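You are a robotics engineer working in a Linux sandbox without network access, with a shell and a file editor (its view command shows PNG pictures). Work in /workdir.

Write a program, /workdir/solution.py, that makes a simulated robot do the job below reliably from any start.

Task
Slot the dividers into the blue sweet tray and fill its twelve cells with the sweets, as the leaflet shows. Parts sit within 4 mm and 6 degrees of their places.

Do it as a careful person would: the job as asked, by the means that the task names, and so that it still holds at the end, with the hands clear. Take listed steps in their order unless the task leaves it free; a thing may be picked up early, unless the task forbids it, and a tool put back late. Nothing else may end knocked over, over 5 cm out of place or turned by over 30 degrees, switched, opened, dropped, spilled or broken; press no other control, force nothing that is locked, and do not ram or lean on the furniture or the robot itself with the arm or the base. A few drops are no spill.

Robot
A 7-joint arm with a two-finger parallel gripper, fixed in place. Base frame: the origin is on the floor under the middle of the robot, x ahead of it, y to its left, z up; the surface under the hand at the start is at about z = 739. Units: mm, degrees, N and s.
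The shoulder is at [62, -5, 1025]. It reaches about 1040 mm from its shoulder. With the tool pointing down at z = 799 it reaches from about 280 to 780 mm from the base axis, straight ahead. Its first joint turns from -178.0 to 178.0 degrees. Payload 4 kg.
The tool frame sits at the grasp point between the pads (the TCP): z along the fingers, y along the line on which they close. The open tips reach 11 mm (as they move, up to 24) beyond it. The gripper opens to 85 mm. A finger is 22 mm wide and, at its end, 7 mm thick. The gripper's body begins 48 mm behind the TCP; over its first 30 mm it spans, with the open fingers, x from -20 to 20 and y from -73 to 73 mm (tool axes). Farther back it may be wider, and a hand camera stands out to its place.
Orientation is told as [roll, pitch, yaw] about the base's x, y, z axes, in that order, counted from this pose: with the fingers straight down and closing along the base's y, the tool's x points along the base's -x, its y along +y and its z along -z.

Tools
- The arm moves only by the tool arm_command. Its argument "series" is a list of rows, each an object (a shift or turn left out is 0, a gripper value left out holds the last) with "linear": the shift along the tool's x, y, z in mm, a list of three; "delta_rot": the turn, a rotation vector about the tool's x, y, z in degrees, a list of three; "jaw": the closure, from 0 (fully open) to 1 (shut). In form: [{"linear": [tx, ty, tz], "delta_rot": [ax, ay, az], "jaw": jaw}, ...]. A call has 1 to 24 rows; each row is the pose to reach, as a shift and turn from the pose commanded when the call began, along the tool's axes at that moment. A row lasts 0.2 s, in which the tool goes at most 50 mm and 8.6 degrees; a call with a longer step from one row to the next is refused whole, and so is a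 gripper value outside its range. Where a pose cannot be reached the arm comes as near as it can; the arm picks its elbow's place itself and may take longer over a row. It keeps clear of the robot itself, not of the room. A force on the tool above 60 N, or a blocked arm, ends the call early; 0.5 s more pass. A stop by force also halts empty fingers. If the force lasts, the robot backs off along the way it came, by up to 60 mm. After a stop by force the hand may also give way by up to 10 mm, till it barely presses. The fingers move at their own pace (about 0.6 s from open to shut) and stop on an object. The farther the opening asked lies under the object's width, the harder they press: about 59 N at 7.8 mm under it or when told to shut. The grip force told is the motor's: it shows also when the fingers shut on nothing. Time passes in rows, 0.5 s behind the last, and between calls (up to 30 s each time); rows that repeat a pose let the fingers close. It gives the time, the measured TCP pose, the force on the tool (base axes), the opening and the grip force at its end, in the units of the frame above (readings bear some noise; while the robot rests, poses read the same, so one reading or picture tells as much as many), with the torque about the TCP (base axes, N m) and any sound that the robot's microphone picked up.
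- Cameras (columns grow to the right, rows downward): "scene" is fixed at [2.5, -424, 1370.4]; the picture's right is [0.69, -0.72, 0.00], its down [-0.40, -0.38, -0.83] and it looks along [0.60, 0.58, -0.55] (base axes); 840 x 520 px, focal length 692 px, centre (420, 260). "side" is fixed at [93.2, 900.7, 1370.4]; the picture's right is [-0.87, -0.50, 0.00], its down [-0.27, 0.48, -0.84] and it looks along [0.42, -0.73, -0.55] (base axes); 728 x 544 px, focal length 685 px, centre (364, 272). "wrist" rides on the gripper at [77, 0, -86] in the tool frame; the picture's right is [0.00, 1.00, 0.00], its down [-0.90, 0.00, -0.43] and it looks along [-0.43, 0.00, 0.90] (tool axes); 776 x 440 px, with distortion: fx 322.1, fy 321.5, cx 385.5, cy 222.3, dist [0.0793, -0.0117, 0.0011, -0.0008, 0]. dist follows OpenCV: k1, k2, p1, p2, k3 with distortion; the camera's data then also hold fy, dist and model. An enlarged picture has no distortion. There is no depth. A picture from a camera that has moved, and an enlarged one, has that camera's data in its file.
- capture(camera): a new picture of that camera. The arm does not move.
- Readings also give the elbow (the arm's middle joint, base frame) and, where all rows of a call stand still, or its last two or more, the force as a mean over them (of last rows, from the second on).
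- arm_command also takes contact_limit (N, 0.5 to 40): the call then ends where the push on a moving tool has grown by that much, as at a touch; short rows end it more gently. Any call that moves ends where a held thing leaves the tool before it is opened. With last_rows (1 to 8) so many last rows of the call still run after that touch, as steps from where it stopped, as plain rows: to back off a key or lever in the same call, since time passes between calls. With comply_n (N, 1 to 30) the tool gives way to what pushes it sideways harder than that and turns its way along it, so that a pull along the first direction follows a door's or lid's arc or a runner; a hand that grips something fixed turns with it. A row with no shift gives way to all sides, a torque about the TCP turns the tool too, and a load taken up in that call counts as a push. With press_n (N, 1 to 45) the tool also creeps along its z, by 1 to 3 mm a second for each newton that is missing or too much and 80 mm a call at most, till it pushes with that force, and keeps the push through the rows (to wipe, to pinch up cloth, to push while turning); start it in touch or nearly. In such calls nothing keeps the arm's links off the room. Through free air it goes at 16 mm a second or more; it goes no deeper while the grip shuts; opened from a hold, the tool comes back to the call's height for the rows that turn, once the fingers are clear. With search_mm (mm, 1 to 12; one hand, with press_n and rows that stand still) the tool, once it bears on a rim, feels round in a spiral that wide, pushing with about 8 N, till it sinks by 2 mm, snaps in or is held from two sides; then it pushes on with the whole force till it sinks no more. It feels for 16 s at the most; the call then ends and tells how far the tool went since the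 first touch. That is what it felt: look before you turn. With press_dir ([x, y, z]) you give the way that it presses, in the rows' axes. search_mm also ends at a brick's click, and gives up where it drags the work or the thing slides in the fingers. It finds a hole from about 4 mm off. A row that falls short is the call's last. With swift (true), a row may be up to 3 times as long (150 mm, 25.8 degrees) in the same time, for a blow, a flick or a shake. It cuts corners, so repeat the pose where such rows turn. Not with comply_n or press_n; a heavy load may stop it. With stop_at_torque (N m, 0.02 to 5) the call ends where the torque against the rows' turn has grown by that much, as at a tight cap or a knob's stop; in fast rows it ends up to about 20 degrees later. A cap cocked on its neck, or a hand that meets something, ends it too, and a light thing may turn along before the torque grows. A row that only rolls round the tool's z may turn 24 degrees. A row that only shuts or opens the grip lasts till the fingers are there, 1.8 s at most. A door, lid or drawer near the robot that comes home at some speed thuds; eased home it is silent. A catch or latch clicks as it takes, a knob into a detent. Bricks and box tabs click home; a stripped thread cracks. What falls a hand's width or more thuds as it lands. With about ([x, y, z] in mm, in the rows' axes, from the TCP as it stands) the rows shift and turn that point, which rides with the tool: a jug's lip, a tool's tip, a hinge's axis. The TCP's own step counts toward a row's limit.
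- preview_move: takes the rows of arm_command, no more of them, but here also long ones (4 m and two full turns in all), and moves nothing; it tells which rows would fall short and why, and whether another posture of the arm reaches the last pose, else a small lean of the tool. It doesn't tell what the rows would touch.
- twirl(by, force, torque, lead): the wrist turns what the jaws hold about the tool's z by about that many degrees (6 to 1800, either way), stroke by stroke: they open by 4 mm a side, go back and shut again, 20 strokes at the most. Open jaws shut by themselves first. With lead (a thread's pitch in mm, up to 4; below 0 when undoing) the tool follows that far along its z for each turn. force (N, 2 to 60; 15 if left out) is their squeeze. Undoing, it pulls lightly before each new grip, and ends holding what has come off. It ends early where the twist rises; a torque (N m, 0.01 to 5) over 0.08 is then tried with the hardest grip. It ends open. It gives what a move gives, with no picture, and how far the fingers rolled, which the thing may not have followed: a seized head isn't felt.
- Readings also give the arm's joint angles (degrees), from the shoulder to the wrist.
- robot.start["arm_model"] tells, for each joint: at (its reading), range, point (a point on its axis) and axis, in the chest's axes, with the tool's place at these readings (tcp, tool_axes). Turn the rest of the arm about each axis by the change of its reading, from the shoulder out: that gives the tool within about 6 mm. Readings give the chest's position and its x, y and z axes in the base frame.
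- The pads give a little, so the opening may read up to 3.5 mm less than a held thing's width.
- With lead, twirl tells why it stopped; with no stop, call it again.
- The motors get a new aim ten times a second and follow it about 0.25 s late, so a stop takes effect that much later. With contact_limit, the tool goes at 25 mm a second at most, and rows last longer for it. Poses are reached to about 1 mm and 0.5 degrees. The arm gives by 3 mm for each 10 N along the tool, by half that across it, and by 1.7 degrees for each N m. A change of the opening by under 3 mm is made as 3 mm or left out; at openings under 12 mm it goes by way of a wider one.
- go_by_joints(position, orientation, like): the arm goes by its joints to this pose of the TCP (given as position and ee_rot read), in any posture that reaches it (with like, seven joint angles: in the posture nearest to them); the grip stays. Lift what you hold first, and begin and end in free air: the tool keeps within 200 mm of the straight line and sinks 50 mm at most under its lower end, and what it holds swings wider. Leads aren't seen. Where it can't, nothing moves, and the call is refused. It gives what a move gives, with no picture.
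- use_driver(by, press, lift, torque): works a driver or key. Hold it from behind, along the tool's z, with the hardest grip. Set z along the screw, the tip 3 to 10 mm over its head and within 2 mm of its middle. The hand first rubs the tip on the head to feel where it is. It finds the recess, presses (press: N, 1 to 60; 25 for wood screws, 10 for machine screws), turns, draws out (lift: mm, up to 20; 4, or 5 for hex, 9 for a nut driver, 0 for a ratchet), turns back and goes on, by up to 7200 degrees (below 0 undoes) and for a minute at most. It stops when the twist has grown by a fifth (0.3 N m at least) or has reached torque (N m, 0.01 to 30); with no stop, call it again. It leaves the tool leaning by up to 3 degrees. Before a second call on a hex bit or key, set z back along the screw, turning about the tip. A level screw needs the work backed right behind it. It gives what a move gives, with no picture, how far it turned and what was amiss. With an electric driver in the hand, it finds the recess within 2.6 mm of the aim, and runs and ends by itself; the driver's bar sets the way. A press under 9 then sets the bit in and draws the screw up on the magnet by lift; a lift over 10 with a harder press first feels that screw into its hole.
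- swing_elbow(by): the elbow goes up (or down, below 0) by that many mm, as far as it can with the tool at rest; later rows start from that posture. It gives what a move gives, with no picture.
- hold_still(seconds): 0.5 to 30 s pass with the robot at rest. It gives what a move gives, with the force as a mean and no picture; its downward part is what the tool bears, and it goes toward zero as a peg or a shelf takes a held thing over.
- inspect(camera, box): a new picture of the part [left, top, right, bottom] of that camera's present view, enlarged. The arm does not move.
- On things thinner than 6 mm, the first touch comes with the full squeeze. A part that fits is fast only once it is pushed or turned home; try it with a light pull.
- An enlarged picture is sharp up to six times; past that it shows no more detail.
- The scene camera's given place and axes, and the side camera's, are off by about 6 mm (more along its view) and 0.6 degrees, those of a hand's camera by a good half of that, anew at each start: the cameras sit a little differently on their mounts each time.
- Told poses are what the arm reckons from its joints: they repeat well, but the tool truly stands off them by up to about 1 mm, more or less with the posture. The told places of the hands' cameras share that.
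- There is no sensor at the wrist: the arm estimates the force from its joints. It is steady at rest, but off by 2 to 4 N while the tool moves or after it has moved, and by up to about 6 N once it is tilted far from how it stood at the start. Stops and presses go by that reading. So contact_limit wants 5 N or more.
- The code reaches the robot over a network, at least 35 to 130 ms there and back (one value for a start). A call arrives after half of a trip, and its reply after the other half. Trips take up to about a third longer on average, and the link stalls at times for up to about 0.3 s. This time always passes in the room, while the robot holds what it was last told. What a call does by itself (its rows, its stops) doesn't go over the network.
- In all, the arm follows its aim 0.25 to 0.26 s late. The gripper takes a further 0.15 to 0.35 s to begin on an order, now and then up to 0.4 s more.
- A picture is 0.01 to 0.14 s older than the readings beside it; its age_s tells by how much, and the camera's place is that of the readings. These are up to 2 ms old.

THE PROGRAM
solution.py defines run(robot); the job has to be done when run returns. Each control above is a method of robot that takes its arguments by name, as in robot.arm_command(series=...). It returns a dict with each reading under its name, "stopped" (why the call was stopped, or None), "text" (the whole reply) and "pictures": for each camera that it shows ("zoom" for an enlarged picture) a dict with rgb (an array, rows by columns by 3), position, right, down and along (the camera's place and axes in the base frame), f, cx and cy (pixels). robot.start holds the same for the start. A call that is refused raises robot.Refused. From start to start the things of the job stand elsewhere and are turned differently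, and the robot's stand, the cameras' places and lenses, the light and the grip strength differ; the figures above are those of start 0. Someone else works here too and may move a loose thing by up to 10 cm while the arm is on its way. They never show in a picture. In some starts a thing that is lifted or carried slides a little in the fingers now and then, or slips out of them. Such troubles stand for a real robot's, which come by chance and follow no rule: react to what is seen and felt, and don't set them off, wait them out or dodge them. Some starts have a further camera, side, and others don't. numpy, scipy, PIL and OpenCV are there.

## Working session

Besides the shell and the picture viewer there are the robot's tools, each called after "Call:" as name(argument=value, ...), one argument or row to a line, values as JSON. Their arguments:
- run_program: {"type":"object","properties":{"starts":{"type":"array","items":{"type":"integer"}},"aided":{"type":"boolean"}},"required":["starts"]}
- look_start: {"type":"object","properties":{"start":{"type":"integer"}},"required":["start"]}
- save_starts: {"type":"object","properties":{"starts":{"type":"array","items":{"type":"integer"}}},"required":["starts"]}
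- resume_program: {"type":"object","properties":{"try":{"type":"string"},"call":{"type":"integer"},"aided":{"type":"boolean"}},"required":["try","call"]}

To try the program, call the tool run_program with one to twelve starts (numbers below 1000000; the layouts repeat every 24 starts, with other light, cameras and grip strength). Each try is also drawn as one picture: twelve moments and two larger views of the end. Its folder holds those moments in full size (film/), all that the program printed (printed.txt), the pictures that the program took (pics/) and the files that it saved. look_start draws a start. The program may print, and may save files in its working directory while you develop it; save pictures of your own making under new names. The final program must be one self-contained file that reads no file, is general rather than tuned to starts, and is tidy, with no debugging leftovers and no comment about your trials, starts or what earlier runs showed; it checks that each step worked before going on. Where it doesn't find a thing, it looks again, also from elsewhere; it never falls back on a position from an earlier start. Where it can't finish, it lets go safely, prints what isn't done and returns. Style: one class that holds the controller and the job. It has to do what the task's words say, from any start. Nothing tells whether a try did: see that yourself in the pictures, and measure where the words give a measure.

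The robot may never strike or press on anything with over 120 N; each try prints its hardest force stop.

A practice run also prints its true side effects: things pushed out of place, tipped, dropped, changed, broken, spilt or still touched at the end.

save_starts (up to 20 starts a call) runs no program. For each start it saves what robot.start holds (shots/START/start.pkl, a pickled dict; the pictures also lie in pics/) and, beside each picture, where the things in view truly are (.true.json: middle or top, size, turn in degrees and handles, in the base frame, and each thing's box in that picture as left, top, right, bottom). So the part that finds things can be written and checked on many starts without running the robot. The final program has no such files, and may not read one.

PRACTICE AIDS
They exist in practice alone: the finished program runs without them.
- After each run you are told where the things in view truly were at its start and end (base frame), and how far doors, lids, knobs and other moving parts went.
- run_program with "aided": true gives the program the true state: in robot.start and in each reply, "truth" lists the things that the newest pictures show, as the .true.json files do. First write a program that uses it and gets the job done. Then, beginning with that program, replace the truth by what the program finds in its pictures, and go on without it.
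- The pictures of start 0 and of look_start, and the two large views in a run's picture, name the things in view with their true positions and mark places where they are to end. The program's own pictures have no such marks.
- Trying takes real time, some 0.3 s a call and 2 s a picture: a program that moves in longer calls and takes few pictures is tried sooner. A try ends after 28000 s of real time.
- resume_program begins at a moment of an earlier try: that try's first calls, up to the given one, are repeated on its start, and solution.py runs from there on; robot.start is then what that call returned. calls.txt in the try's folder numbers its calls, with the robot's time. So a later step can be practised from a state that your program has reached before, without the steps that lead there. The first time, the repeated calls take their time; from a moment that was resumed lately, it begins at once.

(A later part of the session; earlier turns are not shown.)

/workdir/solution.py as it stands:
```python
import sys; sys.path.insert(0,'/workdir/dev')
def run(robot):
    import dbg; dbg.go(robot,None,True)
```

```bash
cd /workdir && wc -l dev/main.py solution.py && cp dev/main.py dev/main_v6.py
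```

```text
 1738 dev/main.py
    3 solution.py
 1741 total
```

```bash
cd /workdir && export OMP_NUM_THREADS=1 && dev/E 039 2>&1 | cut -c1-260 | head -80
```

```text
start234 take_p S |ta ok |ta ok |ta ok |ta T |sq ok |sq ok |sq ok |sq ok |dr T |dr ok |ba ok |ba ok T
start235 take_p S |ta ok |ta ok |ta ok |ta T |sq ok |sq ok |sq ok |sq ok |dr T |dr ok |ba ok |ba ok
start236 take_p |18 notin@224 p0.13 S |ta ok |ta ok |ta ok |ta T |sq ok |sq ok |sq ok |sq ok |dr T |dr ok |ba ok |ba LEFT[take_swe]@842 ok
start237 take_p |18 notin@181 p-0.2 S |ta ok |ta T |ta ok |ta ok |sq STOP[put_swee]@514 ok |sq ok |sq ok |sq ok |dr T |dr ok |ba ok |ba nottaken@832 S nobody@901 |ba ok
start238 take_p S |ta ok |ta T |ta ok |ta ok |sq ok |sq ok |sq ok |sq ok |dr T |dr ok |ba ok |ba ok ok T T
start239 take_p S |ta LEFT[take_swe]@293 ok |ta T |ta LEFT[take_swe]@395 ok |ta set_do LEFT[take_swe]@475 set_do LEFT[take_swe]@505 LEFT[take_swe]@506 LEFT[take_swe]@507 set_do S B0/0@582 up B0/0@615 |ta set_do set_do LEFT[take_swe]@697 set_do ok S nobody@775 
start240 take_p S |ta ok |ta T |ta ok |ta ok |sq ok |sq ok |sq ok |sq ok |dr ok |dr T |ba ok |ba LEFT[take_swe]@827 nottaken@831 S nobody@899 |ba ok
start241 take_p S |ta ok |ta LEFT[take_swe]@340 T |ta LEFT[take_swe]@390 ok |ta ok |sq ok |sq ok |sq ok |sq ok |dr ok |dr T |ba ok |ba ok
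start242 take_p |24 notin@91 p-0.5 |18 notin@146 notin@157 lay_on rackF S pl@224(2.37,t27) faces p-0.3 |18 notin@297 notin@308 lay_on rackF S pl@375(2.5,t30) faces p-0.4 S |ta ok |ta ok |ta ok |ta T |sq ok |sq ok |sq ok |sq ok |dr T |dr ok |ba ok |ba ok
start243 take_p S |ta ok |ta T |ta ok |ta ok |sq ok |sq ok |sq ok |sq ok |dr T |dr ok |ba ok |ba ok
start244 take_p S |ta ok |ta T |ta ok |ta ok |sq ok |sq ok |sq ok |sq ok |dr T |dr ok |ba ok |ba ok
start245 take_p S |ta ok |ta T |ta ok |ta ok |sq ok |sq ok |sq ok |sq ok |dr T |dr ok |ba ok |ba LEFT[take_swe]@826 ok
```

```bash
cd /workdir && sed -n 1,520p dev/main.py
```

```text
"""Slots the dividers into the blue sweet tray and fills its cells as the leaflet shows.

Lengths are in mm and angles in degrees. A hand pose is [x, y, z, heading, lean, roll]: the
heading is the side on which the wrist camera stands, the lean swings the fingertips toward
that side, and the roll tilts the line along which the jaws close.
"""
from contextlib import suppress
from functools import cache
from itertools import product

import cv2
import numpy as np
from scipy import ndimage
from scipy.optimize import least_squares
from scipy.spatial import ConvexHull, cKDTree
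from scipy.spatial.transform import Rotation

UP = np.array([0.0, 0.0, 1.0])

# The robot.
SHOULDER = np.array([60.0, 0.0, 1025.0])
UPPER_ARM, FOREARM, WRIST_TO_TCP = 420.8, 314.4, 309.5
NEAREST, FARTHEST, LEAST_BEND, MOST_BEND = 262.0, 722.0, 13.0, 106.0
CAMERA = np.array([77.0, 0.0, -86.0])
WIDE_OPEN = 85.0
THIN_TIP = 6.0  # Only this much of a finger is thin enough to pass between a sweet and a divider.
ROUGH_TABLE = 739.0

# The tray, its dividers and their rack.
TRAY_HALF = np.array([125.0, 94.5])
TRAY_HEIGHT, TRAY_FLOOR, RIM_RADIUS, CELL = 30.0, 3.5, 1.3, 61.0
LONG, SHORT, PLATE_HEIGHT = 242.0, 181.0, 28.0
NOTCHES = {LONG: list(product((-CELL, 0, CELL), (-5, -11))), SHORT: list(product((-CELL / 2, CELL / 2), (5, 11)))}
GRID_TOP = TRAY_FLOOR + PLATE_HEIGHT
RACK, RACK_PITCH, RACK_TOP = (SHORT, SHORT, SHORT, LONG, LONG), 29.0, 33.0
RACK_HALF, RACK_FLOOR, COMB_WIDTH, COMB_TOP = (61.0, 70.0), 5.0, 17.0, 15.0

# The leaflet: places in cell pitches to the right of and beyond the tray's middle, in order.
DIVIDERS = [(LONG, (0, 0.5)), (LONG, (0, -0.5)), (SHORT, (-1, 0)), (SHORT, (0, 0)), (SHORT, (1, 0))]
FILLING = {
    "tart": [(-1.5, 1), (1.5, 1), (-1.5, -1), (1.5, -1)],
    "square": [(-0.5, 1), (-1.5, 0), (1.5, 0), (0.5, -1)],
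    "drop": [(0.5, 1), (-0.5, -1)],
    "ball": [(-0.5, 0), (0.5, 0)],
}

# The sweets: width, height of the widest part, how far below that the pads take them,
# and the openings that hold them gently and that let them go inside a cell.
WIDTH = {"tart": 44.0, "square": 35.0, "drop": 41.0, "ball": 39.6}
HEIGHT = {"tart": 21.5, "square": 27.0, "drop": 27.0, "ball": 29.5}
RIM = {"tart": 18.5, "square": 28.0, "drop": 14.3, "ball": 14.0}
OVERLAP = {"tart": 8.0, "square": 8.0, "drop": 4.0, "ball": 4.0}
HOLD = {"tart": 40.2, "square": 32.8, "drop": 38.8, "ball": 37.4}
LET_GO = {"tart": 46.0, "square": 39.0, "drop": 44.0, "ball": 43.0}
SQUARE_HALF = 17.1
CARRY, RELAY_COST, NO_ROOM = 42.0, 50.0, 100.0
CROSSWISE = -10.0

# Colours are weights on the logarithms of red, green and blue.
BRIGHT, PALE, RED, PINK, VIOLET = (1 / 3, 1 / 3, 1 / 3), (-1, 0, 1), (1, -1, 0), (0.5, -1, 0.5), (0, -1, 1)
GREEN, YELLOW = (-0.5, 1, -0.5), (0.5, 0.5, -0.3)
# A sweet's clearest outline from above: its colour, radius and height. The drop's is a thin line.
OUTLINES = {"tart": (PALE, 15.5, 18.0), "square": (PINK, SQUARE_HALF, 26.0),
            "drop": (YELLOW, 21.0, 14.3), "ball": (GREEN, 20.3, 14.0)}
# A sweet's shape as (radius, height) of rings.
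PROFILES = {"tart": [(19.3, 0), (22, 19), (20.5, 21.5)], "square": [(24.3, 0), (24.3, 27)],
            "drop": [(17, 0), (20.6, 14.3), (14, 22), (6, 27)], "ball": [(16, 0), (19.8, 14), (13, 23), (5, 29.5)]}
# How bright, pale and pink its case and its topping are, at least and at most.
SHADES = {"tart": [[(4.5, -1.3, -0.35), (5.6, -0.4, 0.0)], [(5.0, -0.4, -0.15), (5.7, 0.1, 0.05)]],
          "square": [[(4.8, -0.45, -0.1), (5.7, 0.1, 0.06)], [(4.8, -0.7, 0.08), (5.7, 0.05, 0.5)]],
          "drop": [[(4.2, -1.9, -0.8), (5.4, -0.7, -0.15)], [(4.0, -1.2, -0.08), (5.1, -0.3, 0.25)]],
          "ball": [[(3.5, -0.45, -1.0), (5.0, 0.7, -0.25)], [(4.8, -0.55, -0.16), (5.7, 0.0, 0.05)]]}
# A sweet's marks: a colour, two radii to compare it on, and the contrasts that score 0 and 1.
MARKS = {
    "tart": [(PALE, 12, 17, 0.05, 0.4), (RED, 19.5, 12, 0, 0.15), (PALE, 11, None, -0.6, -0.25),
             (BRIGHT, 12, 18.5, 0, 0.15), (BRIGHT, 2, 13, -0.2, -0.05)],
    "square": [(VIOLET, 14, 27, 0, 0.12), (VIOLET, 11, None, -0.28, -0.06), (PINK, 13, None, -0.02, 0.04), (RED, 13, None, 0, 0.12),
               (BRIGHT, 4, 21, -0.2, 0.02), (BRIGHT, 13, None, 4.3, 4.8), (BRIGHT, 14, 3, -0.25, -0.1)],
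    "drop": [(PINK, 11, 19.5, 0, 0.22), (BRIGHT, None, 14.5, -5.1, -4.7), (RED, 15, 20, -0.06, 0.1),
             (PINK, 5, 18, 0, 0.18), (BRIGHT, 5, 17.5, -0.25, 0.1), (RED, 9, None, 0.05, 0.25)],
    "ball": [(BRIGHT, 11, 18, 0.3, 0.7), (RED, 11, 17, -0.11, 0.08), (BRIGHT, 3, 18, 0.3, 0.7),
             (BRIGHT, 9, None, 4.2, 4.7)],
}


# ---------------------------------------------------------------- geometry

def unit(angle):
    angle = np.radians(angle)
    return np.stack([np.cos(angle), np.sin(angle), np.zeros_like(angle)], -1)


def bearing(vector):
    return float(np.degrees(np.arctan2(vector[1], vector[0])))


def wrap(angle, period=360.0):
    return (angle + period / 2) % period - period / 2


def apart(a, b):
    return np.linalg.norm((np.asarray(a)[..., :2] - b[:2]), axis=-1)


def visits(places, point):
    """How many of the places lie near a point."""
    return sum(apart(place, point) < 20 for place in places)


def tool_axes(heading, lean, roll=0.0):
    return Rotation.from_euler("ZXY", [heading, roll, -lean], degrees=True).as_matrix() * [1, -1, -1]


def pose_of(position, axes):
    heading, roll, lean = Rotation.from_matrix(axes * [1, -1, -1]).as_euler("ZXY", degrees=True)
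    out = bearing(position - SHOULDER)
    return np.r_[position, out + wrap(heading - out), -lean, roll]


def pose_at(point, heading, lean, spot, roll=0.0):
    """The hand pose that puts a spot, given in tool axes, at a point."""
    return np.r_[point - tool_axes(heading, lean, roll) @ spot, heading, lean, roll]


def pose_along(point, direction, spot, tilt=0.0):
    """The pose with a spot at a point, the tool's x in a direction and the fingers tilted about that."""
    y = unit(bearing(direction) - 90)
    axes = np.column_stack([direction, y, np.cross(direction, y)]) @ Rotation.from_euler("x", tilt, degrees=True).as_matrix()
    return pose_of(point - axes @ spot, axes)


def shifted(pose, shift):
    return pose + np.r_[shift, 0, 0, 0]


def wrist_of(pose):
    return pose[:3] - WRIST_TO_TCP * tool_axes(*pose[3:])[:, 2] - SHOULDER


def wrist_bend(pose):
    """How much steeper the tool points than the forearm, with the elbow up."""
    wrist, tool = wrist_of(pose), tool_axes(*pose[3:])[:, 2]
    stretch, outward = np.linalg.norm(wrist), tool @ unit(bearing(wrist))
    forearm = np.arccos(np.clip((FOREARM ** 2 + stretch ** 2 - UPPER_ARM ** 2) / (2 * FOREARM * stretch), -1, 1))
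    bend = np.arctan2(-tool[2], outward) - forearm + np.arcsin(wrist[2] / stretch)
    return np.degrees(min(bend, np.arccos(np.cos(bend) * min(np.hypot(tool[2], outward), 1))))


def beyond_reach(pose):
    stretch, bend = np.linalg.norm(wrist_of(pose)), wrist_bend(pose)
    return max(stretch - FARTHEST, NEAREST - stretch, 3 * (LEAST_BEND - bend), 12 * (bend - MOST_BEND), 0.0)


def strain(pose):
    """The cost of working at a pose, and just above it, close to the limits of the arm."""
    twist = abs(wrap(pose[3] - bearing(wrist_of(pose))))
    return (6 * max(beyond_reach(pose), beyond_reach(shifted(pose, 35 * UP))) + 0.4 * max(25 - wrist_bend(pose), 0)
            + 0.06 * twist + 3 * max(twist - 115, 0))


def into_reach(pose, margin=8.0):
    """The pose, shifted level and with less lean where the arm could not take it otherwise."""
    for lean in np.linspace(pose[4], 0, 25):
        pose = np.r_[pose[:4], lean, pose[5]]
        wrist = wrist_of(pose)
        out = np.hypot(*wrist[:2])
        limits = np.sqrt(np.maximum(np.square([NEAREST + margin, FARTHEST - margin]) - wrist[2] ** 2, 0))
        reached = shifted(pose, unit(bearing(wrist)) * (np.clip(out, *limits) - out))
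        if wrist_bend(reached) > LEAST_BEND + min(margin, 10) / 3:
            break
    return reached


def tip_reach(opening):
    return np.sqrt(57.15 ** 2 - (opening / 2 - 4.9) ** 2) - 32.7


def edge_in_hand(lean):
    """Where the middle of a held divider's top edge lies in tool axes."""
    return np.array([7 * np.sin(np.radians(lean)), 0, 14 - 7 * np.cos(np.radians(lean))])


def foot_in_hand(kind, lean):
    """Where a sweet's foot lies in tool axes when the lowest part of the pads holds its rim."""
    axes, tip = tool_axes(0, lean), tip_reach(HOLD[kind])
    pad = np.array([(x, 0, tip - z) for x in range(-11, 12) for z in range(16)]) @ axes.T
    level = pad[:, 2].min() + OVERLAP[kind] + 0.06 * abs(lean)
    below = pad[pad[:, 2] < level, 0]
    return np.array([(below.min() + below.max()) / 2, 0, level - RIM[kind]]) @ axes


def righting(kind, up):
    """The cost, lean and roll of setting down a held sweet, whose up is given in tool axes, most nearly upright."""
    rolls = () if kind == "square" else (-45, 45)
    ways = np.array([*product(range(-40, 56, 5), [0]), *product((-15, 0, 15), rolls)])
    levels = Rotation.from_euler("XY", ways[:, ::-1] * [1, -1], degrees=True).as_matrix()[:, 2] * [1, -1, -1]
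    costs = np.degrees(np.arccos(np.clip(levels @ up, -1, 1))) + 0.15 * np.linalg.norm(ways, axis=1)
    return costs.min(), *ways[costs.argmin()]


def span(sweet, pose):
    """A sweet's width between the jaws."""
    return WIDTH[sweet["kind"]] * (np.abs(unit(pose[3] - sweet["turn"])).sum() if sweet["kind"] == "square" else 1)


def clearance(pose, opening, points, load=None):
    """Least distance from the hand, and a sweet whose foot is at load, to any of the points."""
    w, tip = opening / 2, tip_reach(opening)
    boxes = np.array([[-11, w, tip - 38, 11, w + 7, tip], [-8, w, tip - 38, 8, w + 14, tip - THIN_TIP],
                      [-14, w, -45, 14, w + 15, tip - 37], [-10, w, -45, 10, w + 33, tip - 42],
                      [-20, 0, -80, 20, w / 2 + 53, -42], [-58, 0, -130, 40, 45, -78],
                      [40, 0, -115, 100, 30, -78], [-45, 0, -165, 75, 45, -125], [-60, 0, -380, 60, 60, -165]])
    axes = tool_axes(*pose[3:])
    points = points[apart(points, pose) < 300]
    local = (points - pose[:3]) @ axes
    local[:, 1] = np.abs(local[:, 1])
    gaps = np.maximum(boxes[:, :3] - local[:, None], local[:, None] - boxes[:, 3:])
    least = np.sqrt((np.maximum(gaps, 0) ** 2).sum(-1).min(initial=1e4)) or gaps.max(-1).min()
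    if load is not None:
        foot = pose[:3] + axes @ load
        least = min(least, np.maximum(apart(points, foot) - 25, foot[2] - points[:, 2]).min(initial=100))
    return least


def crowding(room):
    """The cost of leaving the hand only so much room."""
    return 2 * max(12 - room, 0) + 30 * max(4 - room, 0)


def pinching(room):
    """The cost of so little room where there is no choice but to reach in."""
    return 4 * max(6 - room, 0) + NO_ROOM * (room < 1.5) + 40 * max(-room, 0)


def cheapest(options, surcharge):
    """The (cost, choice) that is cheapest once a surcharge, which is slow to reckon, is added."""
    best = np.inf, None
    for cost, choice in sorted(options, key=lambda option: option[0]):
        if cost < best[0]:
            best = min(best, (cost + surcharge(choice), choice), key=lambda option: option[0])
    return best


def steps(route, stride):
    """Poses along a route, about a stride apart and all within reach."""
    def divided(route, stride, turn):
        for a, b in zip(route, route[1:]):
            count = int(max(np.linalg.norm((b - a)[:3]) / stride, np.linalg.norm((b - a)[3:]) / turn)) + 1
            yield from np.linspace(a, b, count + 1)[1:]

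    inner = [into_reach(pose, -10) for pose in divided(route, stride, 6)][:-1]
    return list(divided([route[0], *inner, route[-1]], 45, 8))


def grid(centre, heading, half, step):
    """Level grid of points; its rows follow each other along the heading."""
    right, ahead = (np.arange(-size, size + step / 2, step) for size in half)
    return centre + right[None, :, None] * unit(heading - 90.0) + ahead[:, None, None] * unit(heading)


def row(centre, direction, length):
    return grid(centre, direction, (0, length / 2), 2.0)[:, 0]


def frame(centre, heading, half):
    points = grid(centre, heading, half, 1.0)
    return np.vstack([points[0], points[-1], points[:, 0], points[:, -1]])[::4]


# ---------------------------------------------------------------- pictures

def project(view, points):
    local = (points - view["eye"]) @ view["axes"]
    depth = np.maximum(local[..., 2], 1e-3)
    x, y = local[..., 0] / depth, local[..., 1] / depth
    k1, k2, p1, p2, k3 = view["dist"]
    r2 = np.minimum(x * x + y * y, 2.5)
    radial = 1 + r2 * (k1 + r2 * (k2 + r2 * k3)) + 2 * np.clip(p1 * y + p2 * x, -0.05, 0.05)
    return np.stack([x * radial + p2 * r2, y * radial + p1 * r2], -1) * view["focal"] + view["centre"]


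def sample(view, points):
    """The colours seen at points; NaN where they are out of view or behind the hand."""
    pixels = np.clip(project(view, points), -9, 9999).astype(np.float32)
    rows = pixels.reshape(-1, pixels.shape[-2], 2)
    return cv2.remap(view["rgb"], rows, None, cv2.INTER_LINEAR, borderValue=(np.nan,) * 3).reshape(points.shape)


def make_view(picture, mount=np.zeros(6)):
    axes = Rotation.from_matrix(np.column_stack([picture[name] for name in ("right", "down", "along")]))
    return {"rgb": picture["rgb"].astype(np.float32),
            "eye": picture["position"] + axes.apply(mount[:3]),
            "axes": (axes * Rotation.from_rotvec(mount[3:], degrees=True)).as_matrix(),
            "focal": np.array([picture["f"], picture.get("fy", picture["f"])]),
            "centre": np.array([picture["cx"], picture["cy"]]) - 0.5,
            "dist": picture.get("dist", np.zeros(5))}


def blank_hand(view, position, axes, opening, margin):
    w, tip = opening / 2, tip_reach(opening)
    parts = ([(11, w, tip), (11, w + 7, tip), (8, w + 14, tip - THIN_TIP), (11, w, tip - 38), (11, w + 14, tip - 38)],
             [(14, w, tip - 36), (14, w + 29, tip - 36), (20, w / 2 + 56, -60), (20, 8, -60), (20, w, tip - 50)],
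             [(20, 0, -49), (20, 40, -49), (20, 0, -60), (20, 40, -60)])
    hidden = np.zeros(view["rgb"].shape[:2], np.uint8)
    for part in parts:
        for side in (-1, 1):
            corners = [(face * (x + margin), side * (y + dy), z + margin)
                       for x, y, z in part for face in (-1, 1) for dy in (-margin, margin)]
            pixels = project(view, position + np.array(corners) @ axes.T)
            cv2.fillConvexPoly(hidden, cv2.convexHull(pixels.round().astype(np.int32)), 1)
    view["rgb"][hidden > 0] = np.nan


def relief(views, table, heading):
    """Points on all that stands on the table, matched between views from one height."""
    eye, step = views[0]["eye"], 1.3
    lift = eye[2] - table
    points = grid(eye - lift * UP + 40 * unit(heading), heading, (330, 330), step)

    def detail(view):
        image = np.log(sample(view, points) + 25)
        return np.nan_to_num(cv2.GaussianBlur(image, (3, 3), 0.7) - cv2.GaussianBlur(image, (9, 9), 2.5))

    def power(a, b):
        return cv2.blur(cv2.transform(a * b, np.ones((1, 3))), (9, 9))

    first, others = detail(views[0]), [detail(view) for view in views[1:]]
    own = power(first, first)
    best, share = np.zeros_like(own), np.zeros_like(own)
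    for parallax in np.arange(-0.75, 2.0, 0.02):
        match = 1.0
        for view, image in zip(views[1:], others):
            base = (view["eye"] - eye) * parallax / step
            shift = np.float32([[1, 0, base @ unit(heading - 90.0)], [0, 1, base @ unit(heading)]])
            moved = cv2.warpAffine(image, shift, own.shape[::-1])
            match = np.minimum(match, 2 * power(first, moved) / (own + power(moved, moved) + 1e-4))
        share[match > best] = parallax / (1 + parallax)
        best = np.maximum(best, match)
    good = (best > 0.75) & (np.linalg.norm(first, axis=-1) > 0.08) & (share * lift > -15)
    return points[good] + (eye - points[good]) * share[good][:, None]


# ---------------------------------------------------------------- finding the tray

def blueness(rgb):
    return (rgb[..., 2] - rgb[..., 0]) / (rgb[..., 2] + rgb[..., 0] + 20)


def spot_tray(view, table):
    """Rough [x, y, table, heading] of the blue rectangle that has the tray's size, or None."""
    points = grid(np.array([SHOULDER[0] + 400, SHOULDER[1], table + TRAY_HEIGHT]), 0.0, (1000, 700), 2.0)
    blue = np.nan_to_num(blueness(sample(view, points)), nan=-1)
    least, tray = 60, None
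    for level in (0.05, 0.12, 0.2, 0.3):
        mask = cv2.morphologyEx((blue > level).astype(np.uint8), cv2.MORPH_CLOSE, np.ones((5, 5)))
        for outline in cv2.findContours(mask, cv2.RETR_EXTERNAL, cv2.CHAIN_APPROX_SIMPLE)[0]:
            corners = points[outline[:, 0, 1], outline[:, 0, 0], :2].astype(np.float32)
            centre, size, angle = cv2.minAreaRect(corners)
            if min(size) < 150:
                continue
            fill = cv2.contourArea(cv2.convexHull(corners)) / np.prod(size)
            misfit = np.abs(np.sort(size)[::-1] - 2 * TRAY_HALF - 10).max() + 200 * (1 - fill)
            if misfit < least:
                out = bearing(centre - SHOULDER[:2])
                least, tray = misfit, np.r_[centre, table, out + wrap(angle + 90 * (size[0] > size[1]) - out, 180)]
    return tray


def rim_rays(view, tray, reach):
    """Rays from the camera over the tray's outer rim, and the side that each grazes."""
    offsets = np.arange(-reach - 3, reach + 3.01, 0.25)
    rays, sides = [], []
    for side in range(4):
        normal, along = unit(tray[3] + 90.0 * side), unit(tray[3] + 90.0 * side + 90)
        half, length = TRAY_HALF[1 - side % 2], TRAY_HALF[side % 2]
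        if (view["eye"] - tray[:3]) @ normal > half - 3:
            continue
        rim = tray[:3] + TRAY_HEIGHT * UP + half * normal + np.arange(9 - length, length - 8, 2.0)[:, None] * along
        rgb = sample(view, rim[:, None] + offsets[:, None] * normal)
        fall = -ndimage.gaussian_filter1d(rgb[..., 2] - rgb[..., 0], 2.0, axis=1, order=1, truncate=3)
        inner, outer = np.roll(blueness(rgb), 7, 1), np.roll(blueness(rgb), -10, 1)
        score = np.where((inner > 0.02) & (outer < 0.12) & (inner - outer > 0.12), np.nan_to_num(fall), 0)
        rows, peak = np.arange(len(rim)), 12 + score[:, 12:-12].argmax(1)
        a, b, c = fall[rows, peak - 1], fall[rows, peak], fall[rows, peak + 1]
        good = (score[rows, peak] > 0.8) & (b >= a) & (b > c)
        shift = offsets[peak[good]] + 0.125 * (a - c)[good] / (a - 2 * b + c)[good]
        rays.append(rim[good] + shift[:, None] * normal - view["eye"])
        sides.append(np.full(good.sum(), side))
    return np.concatenate(rays), np.concatenate(sides)


def rim_misfit(eye, rays, sides, tray):
    normals = unit(tray[3] + 90.0 * sides)
    out, down = (rays * normals).sum(1), -rays[:, 2]
    aside = normals @ (tray[:3] - eye) + TRAY_HALF[1 - sides % 2] - RIM_RADIUS
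    below = eye[2] - (tray[2] + TRAY_HEIGHT - RIM_RADIUS)
    return (below * out - aside * down) / np.hypot(out, down) - RIM_RADIUS


def fit_tray(view, guess, reach, free_height=False):
    """The tray fitted to its rim near a guess, with the rays and sides that agree, or None."""
    tray, weight = guess, np.array([0.05, 0.05, 0.01 if free_height else 100, 0.05])
    for span in (reach, 3):
        rays, sides = rim_rays(view, tray, span)
        tray = least_squares(lambda x: np.r_[rim_misfit(view["eye"], rays, sides, x), (x - guess) * weight],
                             tray, loss="soft_l1", f_scale=0.5).x
    keep = np.abs(rim_misfit(view["eye"], rays, sides, tray)) < 1.2
    if keep.sum() < max(24, len(keep) / 2) or np.bincount(sides[keep] % 2, minlength=2).min() < 8:
        return None
    return tray, rays[keep], sides[keep]


def solve_mount(views, fits):
    """The tray's place and the wrist camera's mounting error that best explain several views."""
    def misfit(x):
        turn = Rotation.from_rotvec(x[7:10], degrees=True).as_matrix()
        parts = [x[4:7] / 3.0, x[7:10] / 0.35, x[10:] / 0.3]
        for view, (_, rays, sides), slack in zip(views, fits, x[10:].reshape(-1, 3)):
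            axes = view["axes"]
            parts.append(2 * rim_misfit(view["eye"] + axes @ x[4:7] + slack, rays @ axes @ (axes @ turn).T, sides, x))
        return np.concatenate(parts)

    x = least_squares(misfit, np.r_[fits[0][0], np.zeros(6 + 3 * len(views))]).x
    return x[:4], x[4:10]


# ---------------------------------------------------------------- finding the dividers

def spot_rack(view, centre, heading, slots):
    """Rough [x, y, top, heading] of the rack, from the bright edges of the dividers in it, or None."""
    best, rack = 0.55, None
    for turn in heading + np.arange(-24, 24.1, 0.8):
        points = grid(centre, turn, (290, 180), 1.0)
        light = np.log(sample(view, points)[..., :2].mean(-1) + 25)
        ahead = (points[:, :1] - view["eye"]) @ unit(turn) > 0
        edge = np.clip(np.nan_to_num(light - np.where(ahead, np.roll(light, -3, 0), np.roll(light, 3, 0))) / 0.15, -1, 1)
        score = 0
        for slot in slots:
            n = int(RACK[slot])
            line = 2 * ndimage.uniform_filter1d(edge, n, 1) - ndimage.uniform_filter1d(edge, n + 50, 1) * (n + 50) / n
            score = score + np.roll(line, int(RACK_PITCH * (2 - slot)), 0)[62:-62, 150:-150] / len(slots)
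        if score.max() > best:
            best, rack = score.max(), np.r_[points[62:-62, 150:-150].reshape(-1, 3)[score.argmax()], turn]
    return rack


def fit_edge(view, centre, direction, length):
    """Middle and direction of a divider's top edge across its line, and the share of it seen."""
    spots = np.arange(6 - length / 2, length / 2 - 5)
    for reach in (3.5, 1.2):
        along, across = unit(direction), unit(direction + 90.0)
        offsets = np.arange(-reach, reach + 0.01, 0.1)
        points = centre + spots[:, None, None] * along + offsets[:, None] * across
        falls = []
        for side in open_sides(view, centre, across):
            for gap in (0.3, 0.6, 0.9):
                inner, outer = (sample(view, points + side * shift * across) for shift in (1.2 - gap, 1.2 + gap))
                falls.append(np.log((inner[..., :2].mean(-1) + 25) / (outer[..., :2].mean(-1) + 25)))
        fall = ndimage.uniform_filter1d(np.nan_to_num(np.mean(falls, 0)), 7, 0)
        seen = fall.max(1) > 0.04
        if seen.mean() < 0.3:
            return centre, direction, 0.0
        found = offsets[fall.argmax(1)][seen]
        line = least_squares(lambda x: x[0] + np.radians(x[1]) * spots[seen] - found, [np.median(found), 0],
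                             loss="soft_l1", f_scale=0.15)
        centre, direction = centre + line.x[0] * across, direction + line.x[1]
    return centre, direction, (np.abs(line.fun) < 0.5).sum() / len(spots)


def open_sides(view, centre, across):
    """The sides of a divider on which its top edge stands against the background."""
    aside = (view["eye"] - centre) @ across
    return (-1, 1) if abs(aside) < 6 else (-np.sign(aside),)


def fit_divider(view, centre, direction, length):
    """Middle and direction of the top edge of a divider with both ends in view, or None."""
    centre, direction, share = fit_edge(view, centre, direction, length)
    along, across = unit(direction), unit(direction + 90.0)
    shifts, ends = np.arange(-13, 13.01, 0.2), []
    for end in (-1, 1):
        points = centre + (end * length / 2 + shifts)[:, None, None] * along + np.linspace(-0.7, 0.7, 5)[:, None] * across
        top, *beside = (np.log(sample(view, points + 2.8 * side * across) + 25).mean(1)
                        for side in (0, *open_sides(view, centre, across)))
        contrast = top - np.mean(beside, 0)
        inside = np.nan_to_num(contrast[end * shifts < -8]).mean(0)
        strength = contrast @ inside / (np.linalg.norm(inside) + 1e-6)
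        ends.append(np.nan_to_num(-end * ndimage.gaussian_filter1d(strength, 6.0, order=1)[25:-25]))
    peak = (ends[0] + ends[1]).argmax()
    if share < 0.6 or min(ends[0][peak], ends[1][peak]) < 0.003:
        return None
    return centre + shifts[25 + peak] * along, direction


def difference(a, b):
    """How clearly two colours differ, from 0 to 1."""
    gap = np.linalg.norm(np.log((a + 25) / (b + 25)), axis=-1)
    return np.nan_to_num(gap / (gap + 0.15), nan=0.2)


def edge_strength(view, points, across):
    across = across / np.linalg.norm(across, axis=-1, keepdims=True)
    return difference(sample(view, points + across), sample(view, points - across)).mean(-1)


def spot_edges(views, centre, length):
    """The two ends of each of the clearest straight edges of about this length round a point."""
    lines, n = [], int(length / 5)
    for turn in np.arange(0, 180, 0.6):
        points = grid(centre, turn, (300, 250), 1.0)[:, ::5]
        rgb = sample(views[0], points)
        edge = difference(np.roll(rgb, 1, 0), np.roll(rgb, -1, 0))
        line = 2 * ndimage.uniform_filter1d(edge, n, 1) - ndimage.uniform_filter1d(edge, n + 10, 1) * (n + 10) / n
        peaks = (line == ndimage.maximum_filter(line, (5, n))) & (line > 0.25)
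        lines += [(score, point + np.outer([-0.5, 0.5], length * unit(turn - 90))) for score, point in zip(line[peaks], points[peaks])]
    lines = np.array([ends for _, ends in sorted(lines, key=lambda line: -line[0])])
    levels = np.array(list(product(np.arange(-21, 31, 1.5), repeat=2)))[..., None]
    for _ in range(40):
        if not len(lines):
            return
```

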